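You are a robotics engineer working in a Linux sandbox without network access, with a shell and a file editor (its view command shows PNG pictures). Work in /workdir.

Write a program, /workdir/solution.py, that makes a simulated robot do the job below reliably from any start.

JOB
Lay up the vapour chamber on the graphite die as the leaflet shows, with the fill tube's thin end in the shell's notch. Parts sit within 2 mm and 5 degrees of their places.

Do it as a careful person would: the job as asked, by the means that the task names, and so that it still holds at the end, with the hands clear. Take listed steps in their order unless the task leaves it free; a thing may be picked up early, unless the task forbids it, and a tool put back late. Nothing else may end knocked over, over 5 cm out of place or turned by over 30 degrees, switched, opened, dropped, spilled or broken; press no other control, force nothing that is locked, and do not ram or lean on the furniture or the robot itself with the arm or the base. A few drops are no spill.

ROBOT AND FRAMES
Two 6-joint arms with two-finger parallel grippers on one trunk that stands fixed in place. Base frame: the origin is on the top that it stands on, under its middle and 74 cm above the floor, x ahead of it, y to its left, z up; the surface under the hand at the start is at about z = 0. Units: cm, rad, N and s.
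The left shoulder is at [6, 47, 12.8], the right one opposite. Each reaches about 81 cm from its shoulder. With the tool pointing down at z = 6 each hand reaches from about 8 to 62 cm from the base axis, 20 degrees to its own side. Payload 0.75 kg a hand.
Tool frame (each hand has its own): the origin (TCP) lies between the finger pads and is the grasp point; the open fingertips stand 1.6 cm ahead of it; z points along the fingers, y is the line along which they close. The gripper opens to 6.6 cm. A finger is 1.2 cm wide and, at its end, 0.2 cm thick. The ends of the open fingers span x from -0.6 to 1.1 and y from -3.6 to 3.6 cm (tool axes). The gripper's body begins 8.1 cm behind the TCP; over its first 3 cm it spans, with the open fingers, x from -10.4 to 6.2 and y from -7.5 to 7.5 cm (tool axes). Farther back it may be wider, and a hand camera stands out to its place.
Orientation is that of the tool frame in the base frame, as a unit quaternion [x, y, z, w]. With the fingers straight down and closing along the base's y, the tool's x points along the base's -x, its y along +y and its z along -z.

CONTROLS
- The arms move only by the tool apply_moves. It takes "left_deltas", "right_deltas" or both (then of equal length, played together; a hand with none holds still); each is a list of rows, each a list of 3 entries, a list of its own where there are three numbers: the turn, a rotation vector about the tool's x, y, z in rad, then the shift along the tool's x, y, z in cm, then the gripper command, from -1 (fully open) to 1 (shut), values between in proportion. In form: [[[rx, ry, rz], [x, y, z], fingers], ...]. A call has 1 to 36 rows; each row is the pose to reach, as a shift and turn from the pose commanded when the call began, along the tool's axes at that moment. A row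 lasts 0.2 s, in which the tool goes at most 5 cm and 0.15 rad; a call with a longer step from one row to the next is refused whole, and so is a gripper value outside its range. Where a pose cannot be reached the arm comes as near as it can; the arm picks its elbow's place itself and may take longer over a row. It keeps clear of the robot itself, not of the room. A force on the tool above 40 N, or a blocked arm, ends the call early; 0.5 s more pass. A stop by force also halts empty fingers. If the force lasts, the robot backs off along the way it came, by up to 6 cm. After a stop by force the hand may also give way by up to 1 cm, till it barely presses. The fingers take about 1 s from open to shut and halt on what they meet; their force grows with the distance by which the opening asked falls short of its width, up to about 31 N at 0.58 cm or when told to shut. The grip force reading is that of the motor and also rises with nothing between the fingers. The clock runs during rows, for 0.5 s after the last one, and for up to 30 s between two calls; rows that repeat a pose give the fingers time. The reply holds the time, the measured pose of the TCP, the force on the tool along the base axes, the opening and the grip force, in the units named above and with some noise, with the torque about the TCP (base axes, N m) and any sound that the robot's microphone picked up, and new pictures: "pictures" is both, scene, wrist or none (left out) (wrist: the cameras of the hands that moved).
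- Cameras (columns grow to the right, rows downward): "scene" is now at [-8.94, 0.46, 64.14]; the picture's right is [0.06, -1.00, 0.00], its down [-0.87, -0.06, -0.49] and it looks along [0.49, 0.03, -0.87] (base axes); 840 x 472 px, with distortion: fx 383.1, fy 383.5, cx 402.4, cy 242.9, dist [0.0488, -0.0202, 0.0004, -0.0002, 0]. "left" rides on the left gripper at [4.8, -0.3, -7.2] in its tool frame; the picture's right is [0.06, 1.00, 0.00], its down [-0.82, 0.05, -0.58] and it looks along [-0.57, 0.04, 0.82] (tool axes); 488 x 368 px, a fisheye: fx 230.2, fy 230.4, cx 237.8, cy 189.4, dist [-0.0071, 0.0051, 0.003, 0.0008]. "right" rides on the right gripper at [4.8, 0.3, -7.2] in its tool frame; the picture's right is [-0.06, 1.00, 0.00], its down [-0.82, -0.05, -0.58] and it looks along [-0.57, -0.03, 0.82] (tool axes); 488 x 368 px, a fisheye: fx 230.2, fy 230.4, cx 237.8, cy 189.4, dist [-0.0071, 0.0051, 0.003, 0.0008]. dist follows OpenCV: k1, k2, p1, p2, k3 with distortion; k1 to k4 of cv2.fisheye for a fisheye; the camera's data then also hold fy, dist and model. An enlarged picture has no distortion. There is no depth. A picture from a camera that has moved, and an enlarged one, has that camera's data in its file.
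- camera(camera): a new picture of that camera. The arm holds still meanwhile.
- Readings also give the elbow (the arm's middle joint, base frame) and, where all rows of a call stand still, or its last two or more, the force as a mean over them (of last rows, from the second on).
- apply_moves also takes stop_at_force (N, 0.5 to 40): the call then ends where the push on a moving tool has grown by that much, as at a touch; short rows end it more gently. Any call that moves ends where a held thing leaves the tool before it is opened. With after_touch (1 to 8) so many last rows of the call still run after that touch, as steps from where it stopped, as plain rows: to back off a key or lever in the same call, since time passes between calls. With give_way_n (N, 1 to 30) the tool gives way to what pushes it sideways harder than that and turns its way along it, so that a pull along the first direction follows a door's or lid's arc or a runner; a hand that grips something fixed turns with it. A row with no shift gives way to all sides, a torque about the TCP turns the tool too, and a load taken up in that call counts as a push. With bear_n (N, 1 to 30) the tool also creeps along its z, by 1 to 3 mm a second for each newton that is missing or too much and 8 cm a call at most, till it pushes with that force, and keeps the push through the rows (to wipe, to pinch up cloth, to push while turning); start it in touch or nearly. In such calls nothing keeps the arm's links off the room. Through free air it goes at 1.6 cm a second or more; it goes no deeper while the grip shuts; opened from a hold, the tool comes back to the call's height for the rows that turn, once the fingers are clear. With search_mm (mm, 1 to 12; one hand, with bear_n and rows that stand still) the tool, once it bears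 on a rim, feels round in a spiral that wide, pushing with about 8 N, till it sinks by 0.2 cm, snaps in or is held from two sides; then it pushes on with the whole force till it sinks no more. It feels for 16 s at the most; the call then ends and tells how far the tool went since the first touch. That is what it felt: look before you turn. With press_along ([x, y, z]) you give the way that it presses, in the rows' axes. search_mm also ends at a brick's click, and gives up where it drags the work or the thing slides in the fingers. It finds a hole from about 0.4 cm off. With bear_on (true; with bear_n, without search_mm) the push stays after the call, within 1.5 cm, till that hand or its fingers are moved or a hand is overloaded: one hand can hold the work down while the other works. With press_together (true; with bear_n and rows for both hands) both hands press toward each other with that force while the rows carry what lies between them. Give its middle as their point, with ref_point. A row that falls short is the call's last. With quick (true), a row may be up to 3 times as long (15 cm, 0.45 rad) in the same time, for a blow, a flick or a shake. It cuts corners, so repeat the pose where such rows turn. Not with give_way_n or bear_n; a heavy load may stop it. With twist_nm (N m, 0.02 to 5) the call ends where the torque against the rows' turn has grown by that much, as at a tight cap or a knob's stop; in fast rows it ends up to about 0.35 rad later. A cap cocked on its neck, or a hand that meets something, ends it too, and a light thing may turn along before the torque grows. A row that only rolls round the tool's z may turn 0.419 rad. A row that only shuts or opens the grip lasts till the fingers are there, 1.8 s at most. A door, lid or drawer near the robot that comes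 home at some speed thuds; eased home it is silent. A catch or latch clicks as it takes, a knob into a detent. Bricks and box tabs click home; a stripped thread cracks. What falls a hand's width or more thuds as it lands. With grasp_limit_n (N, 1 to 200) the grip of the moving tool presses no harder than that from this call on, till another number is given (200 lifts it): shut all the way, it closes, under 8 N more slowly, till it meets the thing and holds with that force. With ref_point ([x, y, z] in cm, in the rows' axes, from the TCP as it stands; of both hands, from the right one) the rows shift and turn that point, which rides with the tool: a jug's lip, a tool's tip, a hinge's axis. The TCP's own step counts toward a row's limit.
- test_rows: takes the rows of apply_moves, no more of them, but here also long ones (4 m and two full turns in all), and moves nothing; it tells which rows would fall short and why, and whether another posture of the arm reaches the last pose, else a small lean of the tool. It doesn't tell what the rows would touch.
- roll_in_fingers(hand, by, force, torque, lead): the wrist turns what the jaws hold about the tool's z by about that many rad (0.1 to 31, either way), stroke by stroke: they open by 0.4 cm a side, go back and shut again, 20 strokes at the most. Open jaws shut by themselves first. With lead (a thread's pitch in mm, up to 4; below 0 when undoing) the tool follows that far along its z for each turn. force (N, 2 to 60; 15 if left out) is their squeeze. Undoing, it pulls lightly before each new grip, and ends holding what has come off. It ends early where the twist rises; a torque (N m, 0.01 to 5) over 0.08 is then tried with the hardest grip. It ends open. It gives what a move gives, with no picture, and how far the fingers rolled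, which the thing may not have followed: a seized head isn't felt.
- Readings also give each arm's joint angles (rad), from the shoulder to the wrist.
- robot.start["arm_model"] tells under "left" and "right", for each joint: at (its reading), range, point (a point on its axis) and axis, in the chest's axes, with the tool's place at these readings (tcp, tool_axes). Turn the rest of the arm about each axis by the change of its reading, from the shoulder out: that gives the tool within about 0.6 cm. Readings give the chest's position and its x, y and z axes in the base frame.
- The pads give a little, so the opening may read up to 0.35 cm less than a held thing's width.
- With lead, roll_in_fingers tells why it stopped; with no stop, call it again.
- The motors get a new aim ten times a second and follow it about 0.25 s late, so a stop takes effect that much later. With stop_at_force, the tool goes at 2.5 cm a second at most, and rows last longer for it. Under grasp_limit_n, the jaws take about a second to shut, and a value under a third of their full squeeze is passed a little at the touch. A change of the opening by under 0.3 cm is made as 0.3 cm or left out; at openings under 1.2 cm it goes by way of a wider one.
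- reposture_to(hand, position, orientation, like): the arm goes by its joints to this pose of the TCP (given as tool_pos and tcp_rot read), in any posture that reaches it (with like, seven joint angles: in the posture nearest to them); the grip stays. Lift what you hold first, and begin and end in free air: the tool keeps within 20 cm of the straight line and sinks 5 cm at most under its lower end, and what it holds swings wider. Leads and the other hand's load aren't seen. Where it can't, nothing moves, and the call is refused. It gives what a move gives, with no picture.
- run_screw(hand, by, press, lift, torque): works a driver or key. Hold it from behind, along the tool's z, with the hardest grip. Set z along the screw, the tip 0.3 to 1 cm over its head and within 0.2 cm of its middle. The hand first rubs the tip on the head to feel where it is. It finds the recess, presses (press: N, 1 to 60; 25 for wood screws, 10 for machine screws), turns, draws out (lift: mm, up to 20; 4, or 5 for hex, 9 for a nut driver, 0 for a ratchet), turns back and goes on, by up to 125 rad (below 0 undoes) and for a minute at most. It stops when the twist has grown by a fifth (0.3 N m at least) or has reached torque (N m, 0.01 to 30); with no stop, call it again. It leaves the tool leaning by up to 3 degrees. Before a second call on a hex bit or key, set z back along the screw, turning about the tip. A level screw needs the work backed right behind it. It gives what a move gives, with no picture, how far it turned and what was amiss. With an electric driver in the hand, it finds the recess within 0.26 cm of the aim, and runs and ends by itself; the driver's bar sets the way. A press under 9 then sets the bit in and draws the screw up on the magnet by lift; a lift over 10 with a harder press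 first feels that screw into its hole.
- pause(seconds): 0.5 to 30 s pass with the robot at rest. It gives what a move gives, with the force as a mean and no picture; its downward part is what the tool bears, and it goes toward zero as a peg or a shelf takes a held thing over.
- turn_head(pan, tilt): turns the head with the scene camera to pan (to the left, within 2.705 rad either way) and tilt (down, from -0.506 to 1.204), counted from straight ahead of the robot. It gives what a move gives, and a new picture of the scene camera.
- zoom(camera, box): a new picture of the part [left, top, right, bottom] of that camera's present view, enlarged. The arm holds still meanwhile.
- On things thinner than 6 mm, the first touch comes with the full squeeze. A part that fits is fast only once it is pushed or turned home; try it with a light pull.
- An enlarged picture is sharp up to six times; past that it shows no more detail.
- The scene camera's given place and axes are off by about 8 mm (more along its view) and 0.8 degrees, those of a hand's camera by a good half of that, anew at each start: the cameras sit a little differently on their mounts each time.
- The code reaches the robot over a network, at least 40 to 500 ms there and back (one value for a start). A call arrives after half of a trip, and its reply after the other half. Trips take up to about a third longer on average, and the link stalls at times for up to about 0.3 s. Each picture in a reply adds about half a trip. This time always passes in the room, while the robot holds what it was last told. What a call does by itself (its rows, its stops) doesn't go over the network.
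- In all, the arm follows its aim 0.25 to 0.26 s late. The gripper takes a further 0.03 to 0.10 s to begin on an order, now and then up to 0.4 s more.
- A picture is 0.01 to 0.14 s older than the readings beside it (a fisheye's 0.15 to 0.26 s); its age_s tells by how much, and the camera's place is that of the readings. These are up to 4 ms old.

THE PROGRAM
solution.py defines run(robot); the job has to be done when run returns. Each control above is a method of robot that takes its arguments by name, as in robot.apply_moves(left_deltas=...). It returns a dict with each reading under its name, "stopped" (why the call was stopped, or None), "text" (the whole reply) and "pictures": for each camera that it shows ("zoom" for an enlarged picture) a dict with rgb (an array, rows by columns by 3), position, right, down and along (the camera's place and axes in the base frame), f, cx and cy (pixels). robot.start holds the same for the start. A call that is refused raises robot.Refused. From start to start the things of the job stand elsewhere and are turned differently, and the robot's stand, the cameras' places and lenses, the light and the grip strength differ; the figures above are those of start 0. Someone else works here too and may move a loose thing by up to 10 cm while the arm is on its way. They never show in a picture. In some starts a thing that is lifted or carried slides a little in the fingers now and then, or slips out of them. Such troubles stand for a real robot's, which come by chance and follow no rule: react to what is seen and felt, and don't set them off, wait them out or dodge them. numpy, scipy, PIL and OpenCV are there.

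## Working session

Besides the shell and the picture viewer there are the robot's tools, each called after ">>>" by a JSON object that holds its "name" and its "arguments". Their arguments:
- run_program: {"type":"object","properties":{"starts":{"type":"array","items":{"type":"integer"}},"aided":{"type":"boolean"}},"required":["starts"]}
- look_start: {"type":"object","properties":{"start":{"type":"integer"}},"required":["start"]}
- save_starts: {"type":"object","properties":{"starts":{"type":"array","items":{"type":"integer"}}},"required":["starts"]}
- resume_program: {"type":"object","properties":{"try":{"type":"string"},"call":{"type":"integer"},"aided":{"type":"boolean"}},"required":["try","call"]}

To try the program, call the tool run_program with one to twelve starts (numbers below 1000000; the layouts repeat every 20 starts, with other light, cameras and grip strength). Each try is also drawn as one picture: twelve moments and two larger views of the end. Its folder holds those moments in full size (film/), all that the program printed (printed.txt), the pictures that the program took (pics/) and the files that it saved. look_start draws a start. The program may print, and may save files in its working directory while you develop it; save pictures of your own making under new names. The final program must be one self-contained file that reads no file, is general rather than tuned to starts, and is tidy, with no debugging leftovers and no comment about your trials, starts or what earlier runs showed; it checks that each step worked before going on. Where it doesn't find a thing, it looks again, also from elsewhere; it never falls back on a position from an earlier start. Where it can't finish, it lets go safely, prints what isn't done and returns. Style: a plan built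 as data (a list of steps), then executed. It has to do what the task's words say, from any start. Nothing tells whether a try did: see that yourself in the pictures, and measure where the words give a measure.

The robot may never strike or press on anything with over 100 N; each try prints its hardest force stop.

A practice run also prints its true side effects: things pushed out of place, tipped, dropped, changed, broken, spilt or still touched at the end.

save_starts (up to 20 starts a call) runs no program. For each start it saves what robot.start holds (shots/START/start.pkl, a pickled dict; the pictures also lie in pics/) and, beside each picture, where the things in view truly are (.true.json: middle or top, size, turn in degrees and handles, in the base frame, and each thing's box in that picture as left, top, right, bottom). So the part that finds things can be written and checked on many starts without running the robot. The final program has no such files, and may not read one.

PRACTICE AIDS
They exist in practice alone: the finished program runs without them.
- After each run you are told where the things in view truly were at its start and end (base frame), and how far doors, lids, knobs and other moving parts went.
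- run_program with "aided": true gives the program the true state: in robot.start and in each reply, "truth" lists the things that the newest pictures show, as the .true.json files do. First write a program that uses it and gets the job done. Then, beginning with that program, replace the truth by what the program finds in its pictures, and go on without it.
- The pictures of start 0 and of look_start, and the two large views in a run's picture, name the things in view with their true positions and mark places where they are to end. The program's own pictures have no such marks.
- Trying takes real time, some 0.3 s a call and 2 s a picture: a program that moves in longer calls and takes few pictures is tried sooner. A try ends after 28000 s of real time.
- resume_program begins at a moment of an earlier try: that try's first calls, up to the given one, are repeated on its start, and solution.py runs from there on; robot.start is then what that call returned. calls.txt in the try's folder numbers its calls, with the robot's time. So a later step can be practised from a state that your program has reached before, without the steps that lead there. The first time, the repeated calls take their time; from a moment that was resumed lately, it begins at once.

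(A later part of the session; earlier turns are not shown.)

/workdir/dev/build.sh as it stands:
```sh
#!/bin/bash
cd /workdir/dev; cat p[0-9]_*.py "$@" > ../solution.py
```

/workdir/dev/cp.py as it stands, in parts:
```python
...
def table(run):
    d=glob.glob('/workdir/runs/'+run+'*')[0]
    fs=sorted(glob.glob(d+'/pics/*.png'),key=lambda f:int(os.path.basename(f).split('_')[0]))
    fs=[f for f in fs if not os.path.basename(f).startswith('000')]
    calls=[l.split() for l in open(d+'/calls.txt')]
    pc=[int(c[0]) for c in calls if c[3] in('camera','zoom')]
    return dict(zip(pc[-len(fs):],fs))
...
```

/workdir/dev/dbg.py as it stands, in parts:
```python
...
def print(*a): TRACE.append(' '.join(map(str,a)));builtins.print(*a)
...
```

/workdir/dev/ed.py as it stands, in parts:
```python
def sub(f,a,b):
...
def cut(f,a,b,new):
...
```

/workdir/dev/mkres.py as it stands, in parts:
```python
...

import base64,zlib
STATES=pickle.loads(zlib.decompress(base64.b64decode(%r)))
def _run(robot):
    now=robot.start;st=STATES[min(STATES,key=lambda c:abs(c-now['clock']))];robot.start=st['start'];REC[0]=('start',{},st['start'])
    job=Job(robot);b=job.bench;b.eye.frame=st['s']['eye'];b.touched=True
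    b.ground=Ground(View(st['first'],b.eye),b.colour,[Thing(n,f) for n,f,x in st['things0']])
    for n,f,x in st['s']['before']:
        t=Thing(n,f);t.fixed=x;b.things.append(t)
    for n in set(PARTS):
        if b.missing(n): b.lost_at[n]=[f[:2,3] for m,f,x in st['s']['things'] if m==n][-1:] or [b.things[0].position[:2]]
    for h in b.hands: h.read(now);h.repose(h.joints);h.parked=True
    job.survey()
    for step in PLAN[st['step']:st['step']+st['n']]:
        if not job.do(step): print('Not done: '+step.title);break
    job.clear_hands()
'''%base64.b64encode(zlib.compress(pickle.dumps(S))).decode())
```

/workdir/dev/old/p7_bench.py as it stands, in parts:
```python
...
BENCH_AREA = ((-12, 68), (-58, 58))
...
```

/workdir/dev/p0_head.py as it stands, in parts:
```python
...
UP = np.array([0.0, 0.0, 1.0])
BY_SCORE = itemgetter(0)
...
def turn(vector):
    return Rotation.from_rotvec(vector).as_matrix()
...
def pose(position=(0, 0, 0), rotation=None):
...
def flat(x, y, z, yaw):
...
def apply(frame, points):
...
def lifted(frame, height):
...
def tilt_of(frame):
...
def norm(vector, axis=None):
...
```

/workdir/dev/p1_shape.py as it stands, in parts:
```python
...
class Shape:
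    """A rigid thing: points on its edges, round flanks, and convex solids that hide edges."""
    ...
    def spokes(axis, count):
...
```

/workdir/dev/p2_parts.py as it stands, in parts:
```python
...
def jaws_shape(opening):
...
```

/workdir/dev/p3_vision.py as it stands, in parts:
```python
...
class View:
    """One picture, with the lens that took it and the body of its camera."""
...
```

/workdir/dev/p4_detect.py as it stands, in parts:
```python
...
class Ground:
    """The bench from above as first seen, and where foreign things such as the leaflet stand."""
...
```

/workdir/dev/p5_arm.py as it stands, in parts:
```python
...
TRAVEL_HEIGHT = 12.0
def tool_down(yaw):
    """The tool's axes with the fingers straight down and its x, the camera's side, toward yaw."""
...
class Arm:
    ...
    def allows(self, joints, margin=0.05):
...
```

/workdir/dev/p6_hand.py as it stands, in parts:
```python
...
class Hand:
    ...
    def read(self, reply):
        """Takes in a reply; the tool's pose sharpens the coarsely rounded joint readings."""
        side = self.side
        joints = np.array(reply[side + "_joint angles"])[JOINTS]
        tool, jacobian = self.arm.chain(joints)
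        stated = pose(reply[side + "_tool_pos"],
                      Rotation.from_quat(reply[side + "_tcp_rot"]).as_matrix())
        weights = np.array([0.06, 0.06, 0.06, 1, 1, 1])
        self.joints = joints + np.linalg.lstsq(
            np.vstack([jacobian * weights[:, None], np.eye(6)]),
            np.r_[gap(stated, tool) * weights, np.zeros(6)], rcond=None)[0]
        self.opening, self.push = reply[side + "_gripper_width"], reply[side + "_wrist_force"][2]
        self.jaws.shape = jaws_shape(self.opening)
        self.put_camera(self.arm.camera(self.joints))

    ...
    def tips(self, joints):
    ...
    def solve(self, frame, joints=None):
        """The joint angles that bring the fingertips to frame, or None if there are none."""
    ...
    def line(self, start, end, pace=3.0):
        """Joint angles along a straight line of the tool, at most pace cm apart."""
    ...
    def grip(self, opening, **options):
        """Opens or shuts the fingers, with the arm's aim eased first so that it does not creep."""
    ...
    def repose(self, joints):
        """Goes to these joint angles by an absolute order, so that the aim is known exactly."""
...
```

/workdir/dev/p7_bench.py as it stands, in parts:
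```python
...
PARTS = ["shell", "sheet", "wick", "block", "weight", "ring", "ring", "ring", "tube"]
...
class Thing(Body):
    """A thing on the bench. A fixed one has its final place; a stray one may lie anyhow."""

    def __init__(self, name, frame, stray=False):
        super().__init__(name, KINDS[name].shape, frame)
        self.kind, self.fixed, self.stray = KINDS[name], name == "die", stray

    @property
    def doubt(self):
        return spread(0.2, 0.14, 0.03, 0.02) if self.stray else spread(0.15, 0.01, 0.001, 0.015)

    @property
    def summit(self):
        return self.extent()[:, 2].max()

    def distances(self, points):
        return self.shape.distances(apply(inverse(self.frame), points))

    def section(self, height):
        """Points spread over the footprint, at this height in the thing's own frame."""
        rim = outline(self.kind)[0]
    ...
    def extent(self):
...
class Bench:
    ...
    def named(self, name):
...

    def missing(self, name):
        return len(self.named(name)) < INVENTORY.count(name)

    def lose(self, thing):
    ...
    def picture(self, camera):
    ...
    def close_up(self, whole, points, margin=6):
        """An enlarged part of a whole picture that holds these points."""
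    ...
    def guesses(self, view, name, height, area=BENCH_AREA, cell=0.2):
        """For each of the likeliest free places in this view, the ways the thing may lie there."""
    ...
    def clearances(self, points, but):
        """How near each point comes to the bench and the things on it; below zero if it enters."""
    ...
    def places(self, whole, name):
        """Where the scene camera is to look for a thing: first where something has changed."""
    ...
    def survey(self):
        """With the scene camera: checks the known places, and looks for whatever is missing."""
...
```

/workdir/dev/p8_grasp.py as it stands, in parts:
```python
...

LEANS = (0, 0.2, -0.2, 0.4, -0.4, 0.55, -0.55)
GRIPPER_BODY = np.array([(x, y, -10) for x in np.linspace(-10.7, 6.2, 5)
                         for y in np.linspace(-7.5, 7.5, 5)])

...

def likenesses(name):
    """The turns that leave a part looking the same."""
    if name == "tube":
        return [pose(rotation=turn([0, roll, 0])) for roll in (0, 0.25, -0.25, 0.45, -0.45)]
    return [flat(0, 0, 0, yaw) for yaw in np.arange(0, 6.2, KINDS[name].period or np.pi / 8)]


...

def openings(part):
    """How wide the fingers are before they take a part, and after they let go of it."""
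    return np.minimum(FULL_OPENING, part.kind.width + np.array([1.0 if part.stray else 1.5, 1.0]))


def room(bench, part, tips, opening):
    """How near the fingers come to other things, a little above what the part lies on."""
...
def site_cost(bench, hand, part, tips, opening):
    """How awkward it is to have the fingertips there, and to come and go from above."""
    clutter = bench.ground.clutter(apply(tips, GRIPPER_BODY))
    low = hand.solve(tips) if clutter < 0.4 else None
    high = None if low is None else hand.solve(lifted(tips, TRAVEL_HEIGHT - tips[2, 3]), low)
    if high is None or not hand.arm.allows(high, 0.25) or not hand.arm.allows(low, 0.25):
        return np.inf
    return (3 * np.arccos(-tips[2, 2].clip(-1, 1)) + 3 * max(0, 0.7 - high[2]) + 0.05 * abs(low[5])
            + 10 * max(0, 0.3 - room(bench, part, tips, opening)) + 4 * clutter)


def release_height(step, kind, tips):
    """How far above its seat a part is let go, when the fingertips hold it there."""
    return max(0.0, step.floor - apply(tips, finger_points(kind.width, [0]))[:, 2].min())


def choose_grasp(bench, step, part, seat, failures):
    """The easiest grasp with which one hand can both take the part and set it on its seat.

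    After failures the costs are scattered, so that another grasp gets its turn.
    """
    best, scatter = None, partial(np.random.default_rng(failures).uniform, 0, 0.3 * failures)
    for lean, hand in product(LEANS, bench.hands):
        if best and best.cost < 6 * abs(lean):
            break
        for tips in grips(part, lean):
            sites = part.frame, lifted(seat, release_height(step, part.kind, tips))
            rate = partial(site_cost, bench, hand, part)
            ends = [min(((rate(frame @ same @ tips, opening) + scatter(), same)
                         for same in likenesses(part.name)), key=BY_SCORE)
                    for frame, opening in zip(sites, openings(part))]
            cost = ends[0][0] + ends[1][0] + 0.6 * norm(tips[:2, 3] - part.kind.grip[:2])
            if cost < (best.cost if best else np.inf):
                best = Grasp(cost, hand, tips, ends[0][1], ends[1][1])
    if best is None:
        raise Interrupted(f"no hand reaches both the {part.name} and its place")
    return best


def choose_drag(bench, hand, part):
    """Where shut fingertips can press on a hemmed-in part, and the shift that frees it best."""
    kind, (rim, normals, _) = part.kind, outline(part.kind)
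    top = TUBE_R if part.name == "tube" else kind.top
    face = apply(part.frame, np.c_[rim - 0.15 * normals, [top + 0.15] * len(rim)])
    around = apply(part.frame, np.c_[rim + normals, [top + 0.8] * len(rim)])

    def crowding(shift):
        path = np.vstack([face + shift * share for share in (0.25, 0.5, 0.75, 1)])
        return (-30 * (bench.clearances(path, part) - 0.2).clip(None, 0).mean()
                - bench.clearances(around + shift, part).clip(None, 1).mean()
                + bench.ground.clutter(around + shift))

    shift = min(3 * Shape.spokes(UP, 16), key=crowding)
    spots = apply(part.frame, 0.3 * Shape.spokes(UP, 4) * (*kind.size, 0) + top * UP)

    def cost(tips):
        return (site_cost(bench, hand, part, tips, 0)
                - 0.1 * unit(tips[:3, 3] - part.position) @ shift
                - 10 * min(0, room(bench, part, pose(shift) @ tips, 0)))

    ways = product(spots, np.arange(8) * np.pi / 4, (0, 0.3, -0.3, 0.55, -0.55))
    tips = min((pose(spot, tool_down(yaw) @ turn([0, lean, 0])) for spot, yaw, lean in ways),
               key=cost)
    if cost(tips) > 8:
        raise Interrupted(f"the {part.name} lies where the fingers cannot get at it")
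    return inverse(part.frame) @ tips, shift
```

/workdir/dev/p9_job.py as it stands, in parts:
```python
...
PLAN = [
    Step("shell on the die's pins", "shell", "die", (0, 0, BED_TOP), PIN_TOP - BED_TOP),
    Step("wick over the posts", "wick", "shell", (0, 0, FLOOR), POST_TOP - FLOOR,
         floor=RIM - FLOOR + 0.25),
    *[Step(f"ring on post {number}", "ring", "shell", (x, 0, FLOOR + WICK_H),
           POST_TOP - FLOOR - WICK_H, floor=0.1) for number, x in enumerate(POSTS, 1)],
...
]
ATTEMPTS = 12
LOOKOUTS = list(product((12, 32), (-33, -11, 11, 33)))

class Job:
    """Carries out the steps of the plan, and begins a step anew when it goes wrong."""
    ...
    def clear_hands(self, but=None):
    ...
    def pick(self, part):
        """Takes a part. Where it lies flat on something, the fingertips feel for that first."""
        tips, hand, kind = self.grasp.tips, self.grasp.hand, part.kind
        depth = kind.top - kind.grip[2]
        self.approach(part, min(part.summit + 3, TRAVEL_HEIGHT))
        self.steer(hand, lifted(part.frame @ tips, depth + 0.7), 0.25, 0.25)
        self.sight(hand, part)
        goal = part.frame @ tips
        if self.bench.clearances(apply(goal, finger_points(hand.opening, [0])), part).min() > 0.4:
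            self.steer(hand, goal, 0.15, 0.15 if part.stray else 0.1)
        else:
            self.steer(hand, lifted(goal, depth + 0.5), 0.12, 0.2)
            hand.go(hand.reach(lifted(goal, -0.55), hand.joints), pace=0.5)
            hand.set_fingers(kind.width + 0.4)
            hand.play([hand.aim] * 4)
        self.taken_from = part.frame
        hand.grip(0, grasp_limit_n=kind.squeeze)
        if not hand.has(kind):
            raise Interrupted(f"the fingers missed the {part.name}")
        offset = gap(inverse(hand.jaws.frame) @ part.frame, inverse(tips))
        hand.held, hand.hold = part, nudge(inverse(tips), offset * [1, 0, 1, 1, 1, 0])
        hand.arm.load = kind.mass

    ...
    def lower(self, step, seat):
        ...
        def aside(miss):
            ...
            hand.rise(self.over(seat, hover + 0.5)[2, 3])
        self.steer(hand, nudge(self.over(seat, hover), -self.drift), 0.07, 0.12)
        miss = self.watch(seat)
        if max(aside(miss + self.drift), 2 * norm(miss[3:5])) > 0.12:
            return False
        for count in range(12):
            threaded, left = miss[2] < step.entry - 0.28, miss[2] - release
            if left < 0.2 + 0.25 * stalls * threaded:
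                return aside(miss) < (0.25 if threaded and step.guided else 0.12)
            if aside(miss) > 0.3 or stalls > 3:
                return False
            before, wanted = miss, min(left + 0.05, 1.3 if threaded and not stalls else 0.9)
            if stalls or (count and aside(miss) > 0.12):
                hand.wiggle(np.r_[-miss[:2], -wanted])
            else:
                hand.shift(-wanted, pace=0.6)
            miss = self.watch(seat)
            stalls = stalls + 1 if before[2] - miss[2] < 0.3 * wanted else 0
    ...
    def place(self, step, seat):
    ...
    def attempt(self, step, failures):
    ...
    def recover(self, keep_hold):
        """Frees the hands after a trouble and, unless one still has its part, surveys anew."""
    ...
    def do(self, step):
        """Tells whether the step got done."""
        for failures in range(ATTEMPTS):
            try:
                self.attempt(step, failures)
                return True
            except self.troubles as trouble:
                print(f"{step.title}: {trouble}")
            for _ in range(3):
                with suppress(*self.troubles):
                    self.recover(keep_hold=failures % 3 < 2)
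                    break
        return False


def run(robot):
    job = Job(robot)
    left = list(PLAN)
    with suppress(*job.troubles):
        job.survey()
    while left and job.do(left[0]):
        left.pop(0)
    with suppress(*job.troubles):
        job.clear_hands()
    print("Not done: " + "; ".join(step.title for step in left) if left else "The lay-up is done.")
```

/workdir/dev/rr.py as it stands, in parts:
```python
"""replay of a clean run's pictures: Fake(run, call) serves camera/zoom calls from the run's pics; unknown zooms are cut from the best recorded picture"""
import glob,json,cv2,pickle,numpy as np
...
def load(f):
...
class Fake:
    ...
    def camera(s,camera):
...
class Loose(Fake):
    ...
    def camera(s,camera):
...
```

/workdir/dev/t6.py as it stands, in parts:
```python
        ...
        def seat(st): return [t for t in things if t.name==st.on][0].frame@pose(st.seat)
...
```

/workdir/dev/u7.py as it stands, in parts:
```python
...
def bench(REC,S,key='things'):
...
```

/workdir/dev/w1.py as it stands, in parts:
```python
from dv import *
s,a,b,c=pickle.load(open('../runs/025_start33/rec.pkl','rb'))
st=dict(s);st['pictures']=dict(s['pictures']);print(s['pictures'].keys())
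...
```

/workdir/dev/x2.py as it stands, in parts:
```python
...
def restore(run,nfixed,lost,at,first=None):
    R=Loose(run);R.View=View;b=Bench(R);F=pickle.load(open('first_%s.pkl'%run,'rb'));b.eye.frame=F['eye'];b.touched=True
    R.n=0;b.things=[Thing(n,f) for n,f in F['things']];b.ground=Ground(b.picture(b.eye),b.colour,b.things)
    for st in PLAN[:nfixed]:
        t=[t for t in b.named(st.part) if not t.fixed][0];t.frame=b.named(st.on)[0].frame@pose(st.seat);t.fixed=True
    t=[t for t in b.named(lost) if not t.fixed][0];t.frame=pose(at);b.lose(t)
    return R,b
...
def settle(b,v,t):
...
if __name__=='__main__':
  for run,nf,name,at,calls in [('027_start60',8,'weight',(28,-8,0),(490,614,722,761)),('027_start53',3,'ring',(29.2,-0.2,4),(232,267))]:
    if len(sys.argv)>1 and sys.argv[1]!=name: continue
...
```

View /tmp/v.png

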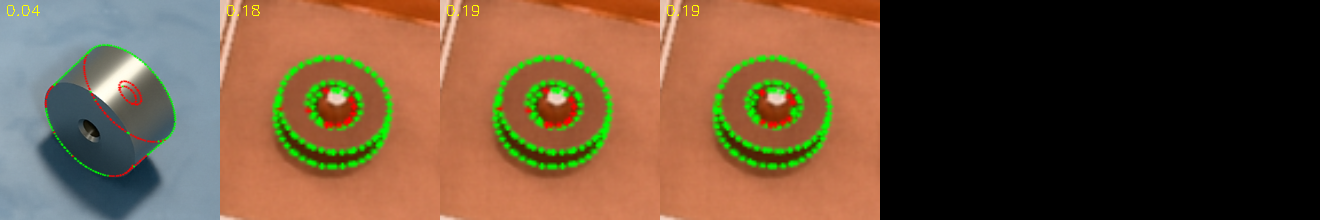

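```bash
cd /workdir/dev; PYTHONPATH=. python3 /tmp/e.py && export OMP_NUM_THREADS=1 OPENBLAS_NUM_THREADS=1 && sed -i 's/(490,614,722,761)/(490,761)/; s/(29.2,-0.2,4)/(29.2,-0.2,4.2)/; s/(28,-8,0)/(28,-8,12)/' x2.py && python3 x2.py
```

```text
027_start60 490
   fit weight from [ 28.309 -15.084   0.8  ] mid [ 28.057 -14.928   2.754] tilt 90 0.315 13.7s
  -> [(array([ 28.963, -15.861,   2.756]), 90)]
027_start60 761
   fit weight from [ 28.309 -15.084   0.8  ] mid [ 28.061 -14.93    2.751] tilt 90 0.316 15.6s
  -> [(array([ 27.154, -13.998,   2.748]), 90)]
027_start53 232
   fit ring from [29.2 -0.2  4.2] mid [29.354  0.12   4.513] tilt 38 0.343 8.7s
   fit ring from [25.419 -2.94   1.5  ] mid [25.464 -2.414  3.771] tilt 65 -0.033 7.8s
   fit ring from [27.332  5.466  1.5  ] mid [26.768  5.284  4.487] tilt 10 -0.025 8.2s
   fit ring from [30.818  2.664  1.5  ] mid [28.917  2.695  5.013] tilt 65 -0.017 5.6s
   fit ring from [29.314  3.826  1.5  ] mid [26.426  3.605  4.935] tilt 59 -0.090 7.0s
  -> [(array([29.3  ,  0.009,  4.356]), 38)]
027_start53 267
   fit ring from [29.2 -0.2  4.2] mid [29.355  0.12   4.513] tilt 38 0.342 9.6s
   fit ring from [27.332  5.466  1.5  ] mid [26.764  5.262  4.691] tilt 24 -0.111 6.6s
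   fit ring from [25.419 -2.94   1.5  ] mid [25.454 -2.414  3.771] tilt 65 -0.037 7.8s
   fit ring from [30.818  2.664  1.5  ] mid [28.92   2.687  5.014] tilt 66 -0.036 5.7s
   fit ring from [29.314  3.826  1.5  ] mid [26.427  3.603  4.933] tilt 59 -0.098 8.2s
  -> [(array([29.301,  0.009,  4.356]), 38)]
```

View /tmp/v.png

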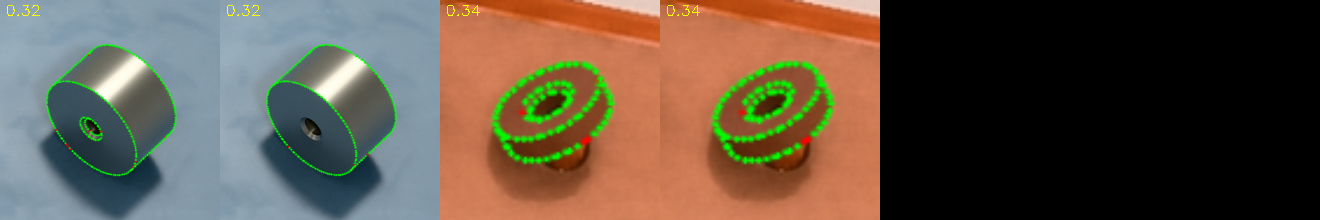

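```bash
cd /workdir/dev; diff <(cat old/c9/p7_bench.py old/c9/p8_grasp.py old/c9/p9_job.py) <(cat p7_bench.py p8_grasp.py p9_job.py) | grep -c '^[<>]'; grep -n "def find(" -A22 p7_bench.py; cmp ../solution.py old/clean_027.py && echo solution unchanged
```

```text
67
185:    def find(self, name, whole, places):
186-        """Looks for one more thing of this name in these places: pairs of area and height.
187-
188-        A part is also looked for right where it was lost.
189-        """
190-        lost = [Thing(name, frame, stray=True) for frame in self.lost_at[name] if name in PARTS]
191-        fits = [(self.settle(self.close_up(whole, thing.extent(), 12), thing), thing)
192-                for thing in lost if self.headroom(thing) < 1.5]
193-        for area, height in places:
194-            view, cell = whole, np.clip(np.ptp(area, axis=1).max() / 250, 0.06, 0.2)
195-            if area is not BENCH_AREA:
196-                view = self.close_up(whole, [(x, y, height) for x, y in product(*area)])
197-            fits += [(self.settle(self.close_up(whole, things[0].extent()), thing), thing)
198-                     for things in self.guesses(view, name, height, area, cell) for thing in things]
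199-            score, thing = max(fits, key=BY_SCORE, default=(0, None))
200-            if score > CERTAIN:
201-                break
202-        if score > LIKELY:
203-            self.things.append(thing)
204-
205-    def places(self, whole, name):
206-        """Where the scene camera is to look for a thing: first where something has changed."""
207-        kind, die, places = KINDS[name], self.named("die")[0].area(1), []
solution unchanged
```

```bash
cd /workdir/dev; cat > /tmp/e.py <<'E'
from ed import *
f='p7_bench.py'
cut(f,'    def find(self, name, whole, places):','            score, thing = max(fits, key=BY_SCORE, default=(0, None))','''    def suspects(self, name, whole, places):
        """Batches of guesses: first where a part was set down and lost, then in each place."""
        lost = [Thing(name, frame, stray=True) for frame in self.lost_at[name] if name in PARTS]
        yield [thing for thing in lost if self.headroom(thing) < 1.5]
        for area, height in places:
            view, cell = whole, np.clip(np.ptp(area, axis=1).max() / 250, 0.06, 0.2)
            if area is not BENCH_AREA:
                view = self.close_up(whole, [(x, y, height) for x, y in product(*area)])
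            yield [thing for ways in self.guesses(view, name, height, area, cell) for thing in ways]

    def find(self, name, whole, places):
        """Looks for one more thing of this name in these places: pairs of area and height."""
        fits = []
        for things in self.suspects(name, whole, places):
            fits += [(self.settle(self.close_up(whole, thing.extent()), thing), thing)
                     for thing in things]
''')
f='p8_grasp.py'
sub(f,'''LEANS = (0, 0.2, -0.2, 0.4, -0.4, 0.55, -0.55)
''','''LEANS = (0, 0.2, -0.2, 0.4, -0.4, 0.55, -0.55)
RIGHTING_LEANS = (0.8, -0.8)        # these turn a part from its rim onto its face
''')
cut(f,'def likenesses(name):','def openings(part):','''def likenesses(part):
    """The turns that leave a part looking the same."""
    if part.name == "tube":
        return [pose(rotation=turn([0, roll, 0])) for roll in (0, 0.25, -0.25, 0.45, -0.45)]
    turns = [flat(0, 0, 0, yaw) for yaw in np.arange(0, 6.2, part.kind.period or np.pi / 8)]
    over = pose(UP * part.kind.top, tool_down(0))
    return turns + [over @ same for same in turns if part.on_rim]


def grips(part, lean):
    """Fingertip poses in a part's frame: closing across it, leaning about the closing line."""
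    kind = part.kind
    across, pad = np.pi / 2 if kind.size[1] > kind.size[0] else 0, (kind.top - kind.grip[2]) / 2
    slides = (0, -0.12, 0.12) if part.stray and kind.period else (0,)
    return [flat(*(kind.grip + UP * (pad + 0.25 * abs(lean))), across + yaw)
            @ pose((slide * max(kind.size), 0, 0), tool_down(0) @ turn([0, lean, 0]))
            @ pose(UP * pad)
            for slide in slides for yaw in ((0, np.pi) if kind.period > np.pi else (0,))]


''')
cut(f,'    clutter = bench.ground.clutter(apply(tips, GRIPPER_BODY))','def release_height','''    body, slant = apply(tips, GRIPPER_BODY), np.pi - tilt_of(tips)
    clutter, headroom = bench.ground.clutter(body), bench.clearances(body, part).min()
    low = hand.solve(tips) if slant < 0.95 and clutter < 0.4 and headroom > 0.8 else None
    high = None if low is None else hand.solve(lifted(tips, TRAVEL_HEIGHT - tips[2, 3]), low)
    if high is None or not hand.arm.allows(high, 0.25) or not hand.arm.allows(low, 0.25):
        return np.inf
    return (3 * slant + 3 * max(0, 0.7 - high[2]) + 0.05 * abs(low[5]) + 4 * clutter
            + 10 * max(0, 0.3 - room(bench, part, tips, opening)) + max(0, 3 - headroom))


''')
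sub(f,'product(LEANS, bench.hands)','product(LEANS + (RIGHTING_LEANS if part.on_rim else ()), bench.hands)')
sub(f,'likenesses(part.name)','likenesses(part)')
sub(f,'''    spots = apply(part.frame, 0.3 * Shape.spokes(UP, 4) * (*kind.size, 0) + top * UP)
''','''    spots = ([part.centre + UP * kind.width / 2] if part.on_rim else
             apply(part.frame, 0.3 * Shape.spokes(UP, 4) * (*kind.size, 0) + top * UP))
''')
f='p7_bench.py'
sub(f,'ON_RIM = [','STEEP_SLANTS = [')
sub(f,'([] if self.kind.period else ON_RIM)','([] if self.kind.period else STEEP_SLANTS)')
sub(f,'''    @property
    def summit(self):''','''    @property
    def on_rim(self):
        return not self.kind.period and tilt_of(self.frame) > 1.1

    @property
    def summit(self):''')
sub(f,'''    def missing(self, name):''','''    def clock(self):
        return max(hand.clock for hand in self.hands)

    def missing(self, name):''')
f='p6_hand.py'
sub(f,'''        self.jaws.shape = jaws_shape(self.opening)
''','''        self.jaws.shape, self.clock = jaws_shape(self.opening), reply["clock"]
''')
f='p9_job.py'
sub(f,'''        depth = kind.top - kind.grip[2]
''','''        depth = kind.top - kind.grip[2] if kind.period else part.summit - (part.frame @ tips)[2, 3]
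''')
sub(f,'''                return aside(miss) < (0.25 if threaded and step.guided else 0.12)
''','''                offset, slant = (0.25, 0.18) if threaded and step.guided else (0.12, 0.09)
                return aside(miss) < offset and norm(miss[3:5]) < slant
''')
sub(f,'ATTEMPTS = 12\n','ATTEMPTS, PATIENCE = 12, 2000       # how often, and for how many seconds, a step is tried\n')
cut(f,'        for failures in range(ATTEMPTS):','def run(robot)','''        deadline = self.bench.clock() + PATIENCE
        for failures in range(ATTEMPTS):
            try:
                self.attempt(step, failures)
                return True
            except self.troubles as trouble:
                print(f"{step.title}: {trouble}")
            late = self.bench.clock() > deadline
            for _ in range(3):
                with suppress(*self.troubles):
                    self.recover(keep_hold=failures % 3 < 2 and not late)
                    break
            if late:
                break
        return False


''')
E
PYTHONPATH=. python3 /tmp/e.py && awk 'length>100{print FILENAME": "FNR}' p[0-9]_*.py
cat > mkres2.py <<'E'
"""mkres2.py run:call:stepIndex:nsteps:x,y,z ... -> res.py: resume a clean run at a survey (practice only)"""
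import sys,pickle,base64,zlib
from rr import *
S={}
for a in sys.argv[1:]:
    r,c,k,n,at=a.split(':');R=Fake(r);F=pickle.load(open('first_%s.pkl'%r,'rb'))
    clock=float([l.split()[1] for l in open(glob.glob('../runs/'+r+'*')[0]+'/calls.txt') if l.split()[0]==c][0])
    S[clock]=dict(start=R.start,first=R.camera('scene')['pictures']['scene'],step=int(k),n=int(n),at=[float(x) for x in at.split(',')],**F)
open('res.py','w').write('''

import base64,zlib
STATES=pickle.loads(zlib.decompress(base64.b64decode(%r)))
def _run(robot):
    now=robot.start;st=STATES[min(STATES,key=lambda c:abs(c-now['clock']))];robot.start=st['start'];REC[0]=('start',{},st['start'])
    job=Job(robot);b=job.bench;b.eye.frame=st['eye'];b.touched=True;b.things=[Thing(n,f) for n,f in st['things']]
    b.ground=Ground(View(st['first'],b.eye),b.colour,b.things)
    for s in PLAN[:st['step']]:
        t=[t for t in b.named(s.part) if not t.fixed][0];t.frame=b.named(s.on)[0].frame@pose(s.seat);t.fixed=True
    t=[t for t in b.named(PLAN[st['step']].part) if not t.fixed][0];t.frame=pose(st['at']);b.lose(t)
    for h in b.hands: h.read(now);h.repose(h.joints);h.parked=True
    job.survey()
    for step in PLAN[st['step']:st['step']+st['n']]:
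        if not job.do(step): print('Not done: '+step.title);break
    job.clear_hands()
'''%base64.b64encode(zlib.compress(pickle.dumps(S))).decode())
E
export OMP_NUM_THREADS=1 OPENBLAS_NUM_THREADS=1
cat > x4.py <<'E'
__name__='x';exec(open('x2.py').read())
for run,nf,name,at,call in [('027_start60',8,'weight',(28,-8,12),490),('027_start53',3,'ring',(29.2,-0.2,4.2),232)]:
    R,b=restore(run,nf,name,at);R.n=call-1;w=b.picture(b.eye);b.find(name,w,b.places(w,name)[:2])
    p=[t for t in b.named(name) if t.stray][0];st=PLAN[nf];seat=b.named(st.on)[0].frame@pose(st.seat)
    t0=time.time();g=choose_grasp(b,st,p,seat,0);print(g.cost,g.hand.side,time.time()-t0)
    for T in (p.frame@g.at_pick@g.tips,seat@g.at_seat@g.tips): print(' tips',T[:3,3],'z',T[:3,2],'x',T[:3,0],'y',T[:3,1],'joints',g.hand.solve(T),'room',room(b,p,T,openings(p)[0]),'body',b.clearances(apply(T,GRIPPER_BODY),p).min())
E
python3 x4.py
```

```text
   fit weight from [ 28.309 -15.084   0.8  ] mid [ 28.057 -14.928   2.754] tilt 90 0.315 13.4s
5.237091524953673 right 3.8441264629364014
 tips [ 28.205 -15.221   2.262] z [-0.585  0.401 -0.705] x [ 0.403 -0.61  -0.682] y [-0.704 -0.683  0.195] joints [ 0.592  0.465  1.803  0.749  1.316 -2.036] room 1.605173107657693 body 3.61695627358346
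 tips [24.437  4.692  7.661] z [ 0.717 -0.008 -0.697] x [ 0.697 -0.009  0.717] y [-0.012 -1.    -0.001] joints [ 1.518  0.685  1.219 -0.836  1.313 -1.354] room 1.5536271800914858 body 5.20366222430374
   fit ring from [29.2 -0.2  4.2] mid [29.354  0.12   4.513] tilt 38 0.343 8.8s
2.0877450580511563 left 2.1302785873413086
 tips [29.268 -0.058  4.262] z [-0.27  -0.558 -0.785] x [ 0.252  0.746 -0.617] y [ 0.929 -0.365 -0.061] joints [ 0.882  0.5    1.59   0.794  0.91  -1.502] room 0.34731321758453304 body 4.161371043798741
 tips [29.232 -0.184  3.681] z [-0.001  0.    -1.   ] x [-0.375  0.927  0.001] y [ 0.927  0.375 -0.001] joints [ 1.113  0.691  1.111  0.001  1.341 -0.074] room 0.17999986135060614 body 6.840000000000009
```

```bash
cd /workdir/dev; export OMP_NUM_THREADS=1 OPENBLAS_NUM_THREADS=1; python3 mkres2.py 027_start60:489:8:1:28,-8,12 027_start53:231:3:2:29.2,-0.2,4.2 && ./build.sh dbg.py res.py && ls -la ../solution.py; cat ev.sh
```

```text
-rw-r--r-- 1 agent agent 6322112 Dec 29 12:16 ../solution.py
#!/bin/bash
# short event list of runs
for d in /workdir/runs/$1*; do echo "== $(basename $d)"; grep -E "STRAY$|TRUTH|lower False|VERIFY|RECOVER|REFUSED|^[a-z].*: |real |Not done|Traceback|Error|SCAN|DRAG|FORCED|wiggle|TEXT" $(ls $d/trace.txt 2>/dev/null || echo $d/printed.txt) | grep -v "  thing" | grep -vE "${X:-zzzz}" | cut -c1-${W:-170}; done
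```

>>> {"name": "resume_program", "arguments": {"try": "027_start60", "call": 489}}

```text
start 60: the program ran to its end; ended at 1574 s after 173 calls; force stops 0; side effects: none; picture: runs/029_start60/film.png
truly, at the start (base frame, cm): milled shell middle [4.0, 25.1, 2.3], turned -94.0 degrees; holed wick middle [12.4, 24.5, 1.9], turned -94.0 degrees; sintered ring middle [21.2, -19.0, 2.0], turned -95.0 degrees; sintered ring middle [20.8, -23.4, 2.0], turned -95.0 degrees; sintered ring middle [20.3, -27.9, 2.0], turned -95.0 degrees; fill tube middle [16.3, -25.3, 2.2], turned -95.0 degrees; closing sheet middle [20.9, 23.9, 1.9], turned -94.0 degrees; pressure block middle [5.6, -12.6, 1.5], turned 106.0 degrees; ring weight middle [30.2, -12.5, 1.3], turned -46.0 degrees; lay-up leaflet middle [46.6, 16.0, 13.3], turned -91.0 degrees; pegged board middle [18.2, -23.2, 1.1], turned -95.0 degrees; ribbed board middle [12.4, 24.5, 0.9], turned -94.0 degrees; mesh roll middle [53.0, -42.0, 8.0], turned -80.0 degrees; mesh roll middle [51.5, -51.5, 8.0], turned -105.0 degrees
truly, at the end (base frame, cm): milled shell middle [25.0, 5.0, 3.9], turned -90.0 degrees; holed wick middle [25.0, 5.0, 3.7], turned -90.0 degrees; sintered ring middle [25.0, 5.0, 4.0], turned 0.0 degrees; sintered ring middle [25.0, 2.1, 4.0], turned -90.0 degrees; fill tube middle [20.0, 2.5, 3.9], turned -90.0 degrees; closing sheet middle [25.0, 5.0, 4.3], turned -90.0 degrees; pressure block middle [25.0, 5.0, 6.0], turned 90.0 degrees; ring weight middle [25.0, 4.9, 7.4], turned 29.0 degrees; mesh roll middle [51.5, -51.5, 8.0], turned -105.0 degrees; shell carton middle [49.5, 55.0, 5.5], turned -86.0 degrees; mesh roll middle [53.0, -42.0, 8.0],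 turned -80.0 degrees; pegged board middle [18.2, -23.3, 1.1], turned -95.0 degrees; ribbed board middle [12.4, 24.5, 0.9], turned -94.0 degrees; lay-up leaflet middle [46.6, 16.0, 13.3], turned -91.0 degrees
ring weight on the block's peg: the weight had to be drawn into the open first
ring weight on the block's peg: the right arm cannot reach there
ring weight on the block's peg: the weight had to be drawn into the open first
ring weight on the block's peg: the weight is not where it was
```

>>> {"name": "resume_program", "arguments": {"try": "027_start53", "call": 231}}

```text
start 53: the program ran to its end; ended at 2591 s after 414 calls; force stops 0; side effects: none; picture: runs/030_start53/film.png
truly, at the start (base frame, cm): milled shell middle [16.9, 26.3, 2.3], turned -106.0 degrees; holed wick middle [25.0, 24.0, 1.9], turned -106.0 degrees; sintered ring middle [15.6, -11.2, 2.0], turned -107.0 degrees; sintered ring middle [14.3, -15.5, 2.0], turned -107.0 degrees; sintered ring middle [13.0, -19.8, 2.0], turned -107.0 degrees; fill tube middle [9.6, -16.5, 2.2], turned -107.0 degrees; closing sheet middle [33.2, 21.6, 1.9], turned -106.0 degrees; pressure block middle [32.3, -22.5, 1.5], turned 83.0 degrees; ring weight middle [37.6, -7.4, 1.3], turned -37.0 degrees; ribbed board middle [25.0, 24.0, 0.9], turned -106.0 degrees; lay-up leaflet middle [54.2, 0.0, 13.3], turned -90.0 degrees; pegged board middle [11.8, -14.8, 1.1], turned -107.0 degrees
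truly, at the end (base frame, cm): milled shell middle [30.0, 0.0, 3.9], turned -90.0 degrees; holed wick middle [30.1, -0.1, 3.7], turned -90.0 degrees; sintered ring middle [15.6, -11.3, 2.0], turned -107.0 degrees; sintered ring middle [30.1, 2.8, 4.0], turned 23.0 degrees; sintered ring middle [29.0, 1.9, 4.2], turned 87.0 degrees; fill tube middle [9.5, -16.5, 2.2], turned -107.0 degrees; closing sheet middle [33.2, 21.6, 1.9], turned -106.0 degrees; pressure block middle [32.3, -22.5, 1.5], turned 83.0 degrees; ring weight middle [37.6, -7.4, 1.3], turned -37.0 degrees; ribbed board middle [25.0, 24.0, 0.9], turned -106.0 degrees; shell carton middle [54.5, 50.0, 5.5], turned -86.0 degrees; mesh roll middle [56.5, -56.5, 8.0], turned -105.0 degrees; mesh roll middle [58.0, -47.0, 8.0], turned -80.0 degrees; pegged board middle [11.8, -14.8, 1.1], turned -107.0 degrees
ring on post 2: the ring does not lie in the fingers as it should
ring on post 2: the left hand does not come to rest where it should
ring on post 2: the left hand does not come to rest where it should
ring on post 2: row 1 steps farther than a row can; nothing moved
ring on post 2: the left arm cannot reach there
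ring on post 2: the ring is not where it was
ring on post 2: the ring is not where it was
ring on post 2: the ring is not where it was
ring on post 2: the ring is not where it was
ring on post 2: the ring is not where it was
ring on post 2: the ring is not where it was
ring on post 2: the left arm cannot reach there
Not done: ring on post 2
```

```bash
cd /workdir/dev; cp old/clean_027.py ../solution.py; grep -vE "   cand|  thing .*[0-9] *$|fixed$" ../runs/029_start60/trace.txt | sed 's/innov//' | cut -c1-190 | head -75
```

```text
[3 856] calib left True cam from tips [ 3.91  0.07 -8.24] [-3.6 -2.4 -7.9] mm [ 0.5 -0.2 -0. ] deg
[4 856] calib right True cam from tips [ 4.6   0.11 -9.42] [ 0.7 -3.4  4.8] mm [ 0.1  0.1 -0.7] deg
[8 856]    fit weight [ 28.96 -15.86   2.75] yaw 44 tilt 90 0.313
[8 856]   thing weight [ 28.96 -15.86   2.75] 44.2 tilt 90 STRAY 
[8 856] PICK weight right cost 5.23 tips [0.5  0.   1.61] [ 0.72  0.   -0.7 ] at [ 27.15 -14.     2.75] tilt 90 STRAY
[12 888]    fit weight [ 27.31 -14.19   2.76] yaw 42 tilt 90 0.184
[12 888] look r [ 27.29 -16.5   12.27]  [-11.2 -12.1   2.9] mm [-1.3 -0.2  1.5] deg  pegg:0.11 weig:0.56  26.3s
[12 888] PICK weight right cost 5.22 tips [0.5  0.   1.61] [ 0.72  0.   -0.7 ] at [ 27.33 -14.22   2.75] tilt 90 STRAY
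[16 914]    fit weight [ 27.33 -14.2    2.74] yaw 44 tilt 90 0.149
[16 914] look r [ 28.54 -15.32  11.98]  [ 0.9  0.7 -0. ] mm [-0.  -0.1 -0.1] deg  weig:0.53  33.2s
[16 914] DRAG weight [ 27.33 -14.19   2.73]
[16 914] DRAG plan [ 28.24 -15.12   5.24] z [-0.  0. -1.] y [-0.71  0.71 -0.  ] shift [0. 3. 0.] room 5.084105085744056
[16 914] PICK weight right cost 5.22 tips [-0.43  2.46  1.31] [ 0.17 -0.99 -0.01] at [ 27.33 -14.19   2.73] tilt 90 STRAY
[20 946]    fit weight [ 27.34 -14.03   2.77] yaw 44 tilt 90 0.196
[20 946] look r [ 27.99 -15.02  12.04]  [-3.5  2.2  1.2] mm [-0.4 -0.1  0.1] deg  weig:0.58  27.6s
[24 969] look r [ 28.23 -15.01   8.14]  [ 0.4 -0.4 -0.7] mm [-0.4  0.  -0.1] deg  weig:0.56  9.6s
[26 974]    grip 0.0 -> 0.0 24.9 [-0.1 -1.1 -0.3] mm [-0.2  0.1 -0. ] deg
[27 976]    stroke [-1.9 -0.1 -1. ] mm [ 0.1 -0.1  0.3] deg
[28 978]    stroke [ 1.6 -1.   0.6] mm [ 0.2  0.3 -0.1] deg
[29 980]    stroke [ 0.7  0.8 -0.8] mm [-0.1 -0.1 -0.1] deg
ring weight on the block's peg: the weight had to be drawn into the open first
[30 984] RECOVER {'keep_hold': True}
[31 986] LET GO None
[33 989]    grip 1.1 -> 1.1 0.0 [0.5 1.3 0.1] mm [ 0.3 -0.1  0. ] deg
[34 990]    shift 2.50 [-0.3 -0.8 25.6] mm [-0.1  0.1  0. ] deg F [0.0, -0.3, -4.9]
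[36 993]    grip 6.6 -> 6.56 0.0 [-0.7 -0.5  0. ] mm [-0.1  0.2 -0. ] deg
[37 995]    shift 2.50 [-0.7 -0.7 25.5] mm [-0.2  0.2  0. ] deg F [0.4, 1.1, -5.1]
[44 1000]    fit weight [ 27.15 -12.04   1.06] yaw 42 tilt 32 -0.034
[44 1000]    fit weight [ 29.84 -15.13   2.75] yaw 48 tilt 90 0.321
[44 1000]   thing weight [ 29.84 -15.13   2.75] 47.6 tilt 90 STRAY 
[44 1000] PICK weight right cost 5.40 tips [0.5  0.   1.61] [ 0.72  0.   -0.7 ] at [ 27.93 -13.36   2.75] tilt 90 STRAY
[48 1041]    fit weight [ 28.12 -13.51   2.74] yaw 47 tilt 90 0.146
[48 1041] look r [ 29.44 -14.31  11.93]  [2.3 1.9 0.4] mm [0.4 0.2 0. ] deg  weig:0.52  31.8s
[48 1041] PICK weight right cost 5.30 tips [0.5  0.   1.61] [ 0.72  0.   -0.7 ] at [ 28.18 -13.54   2.74] tilt 90 STRAY
[52 1074]    fit weight [ 28.2  -13.56   2.73] yaw 48 tilt 90 0.173
[52 1074] look r [ 29.45 -14.66  11.75]  [-0.2 -0.6 -0.1] mm [-0.  -0.  -0.1] deg  weig:0.55  33.5s
[52 1074]    room -1.95
ring weight on the block's peg: the right arm cannot reach there
[52 1074] RECOVER {'keep_hold': True}
[60 1108]   thing weight [ 27.94 -13.38   2.72] 47.3 tilt 90 STRAY 
[60 1108] PICK weight right cost 5.60 tips [0.5  0.   1.61] [ 0.72  0.   -0.7 ] at [ 27.94 -13.38   2.72] tilt 90 STRAY
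[64 1125]    fit weight [ 28.11 -13.54   2.74] yaw 47 tilt 90 0.16
[64 1125] look r [ 29.29 -14.28  11.93]  [0.2 0.7 0.6] mm [-0.  -0.2 -0. ] deg  weig:0.54  29.9s
[64 1125] PICK weight right cost 5.58 tips [0.5  0.   1.61] [ 0.72  0.   -0.7 ] at [ 28.17 -13.56   2.74] tilt 90 STRAY
[68 1155]    fit weight [ 28.17 -13.56   2.73] yaw 48 tilt 90 0.157
[68 1155] look r [ 29.53 -14.67  11.86]  [ 0.4 -0.1  0. ] mm [0. 0. 0.] deg  weig:0.54  27.3s
[68 1155] DRAG weight [ 28.17 -13.56   2.73]
[68 1155] DRAG plan [ 29.13 -14.43   5.23] z [ 0.  0. -1.] y [-0.71  0.71  0.  ] shift [0. 3. 0.] room 5.53308166806109
[68 1155] PICK weight right cost 5.58 tips [-0.51  2.45  1.31] [ 0.2  -0.98 -0.  ] at [ 28.17 -13.56   2.73] tilt 90 STRAY
[72 1183]    fit weight [ 28.14 -13.36   2.89] yaw 47 tilt 89 0.2
[72 1183] look r [ 29.06 -14.34  12.  ]  [-1.6  1.1  0.7] mm [-0.6  0.   0. ] deg  weig:0.58  27.3s
[76 1208] look r [ 29.01 -14.16   8.34]  [-0.  -0.8 -0.4] mm [-0.1 -0.1  0. ] deg  weig:0.59  6.5s
[78 1213]    grip 0.0 -> 0.0 22.4 [ 0.5 -0.7 -0.2] mm [-0.2 -0.1  0.1] deg
[79 1215]    stroke [ 0.2  0.6 -0.4] mm [ 0.1 -0.  -0.1] deg
ring weight on the block's peg: the weight had to be drawn into the open first
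[80 1220] RECOVER {'keep_hold': False}
[81 1221] LET GO None
[83 1224]    grip 1.1 -> 1.1 0.0 [ 0.5 -0.6  0.2] mm [-0.2 -0.1  0. ] deg
[84 1225]    shift 2.50 [ 0.4 -0.4 23.1] mm [-0.2  0.   0. ] deg F [0.5, -0.4, -5.7]
[86 1228]    grip 6.6 -> 6.6 0.2 [ 0.7 -0.  -0.5] mm [ 0.1 -0.2  0. ] deg
[87 1230]    shift 2.84 [ 0.1 -0.2 26.9] mm [-0.3  0.   0.1] deg F [-1.1, -0.1, -5.3]
[94 1236]    fit weight [ 27.44 -13.12   2.39] yaw 47 tilt 74 -0.22
[94 1236]    fit weight [ 29.94 -15.35   2.76] yaw 48 tilt 90 0.327
[94 1236]   thing weight [ 29.94 -15.35   2.76] 48.3 tilt 90 STRAY 
[94 1236] SCAN weight 29.935614751626932 -15.350806688583196
[98 1270] look r [ 29.58 -15.15  11.79]  [-2.5  1.7 -2.5] mm [-0.1 -0.6 -0.5] deg   7.7s
[100 1270]    fit weight [ 28.09 -13.58   2.55] yaw 48 tilt 89 0.181
[101 1270]    fit weight [ 27.31 -13.21   2.34] yaw 47 tilt 73 -0.256
[102 1270]    fit weight [ 28.09 -13.58   2.55] yaw 47 tilt 89 0.181
[103 1270]    fit weight [ 19.93 -19.13   3.87] yaw -179 tilt 96 0.34
[103 1270] PICK weight right cost 5.57 tips [0.5  0.   1.61] [ 0.72  0.   -0.7 ] at [ 22.5  -19.42   3.59] tilt 84 STRAY
[107 1351]    fit weight [ 20.12 -19.41   1.88] yaw -170 tilt 54 -0.168
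[107 1351] look r [ 20.91 -19.22  12.  ]  [ 0.5 -0.3  0.2] mm [ 0.1 -0.1  0.1] deg   28.8s
ring weight on the block's peg: the weight is not where it was
[107 1351] RECOVER {'keep_hold': True}
```

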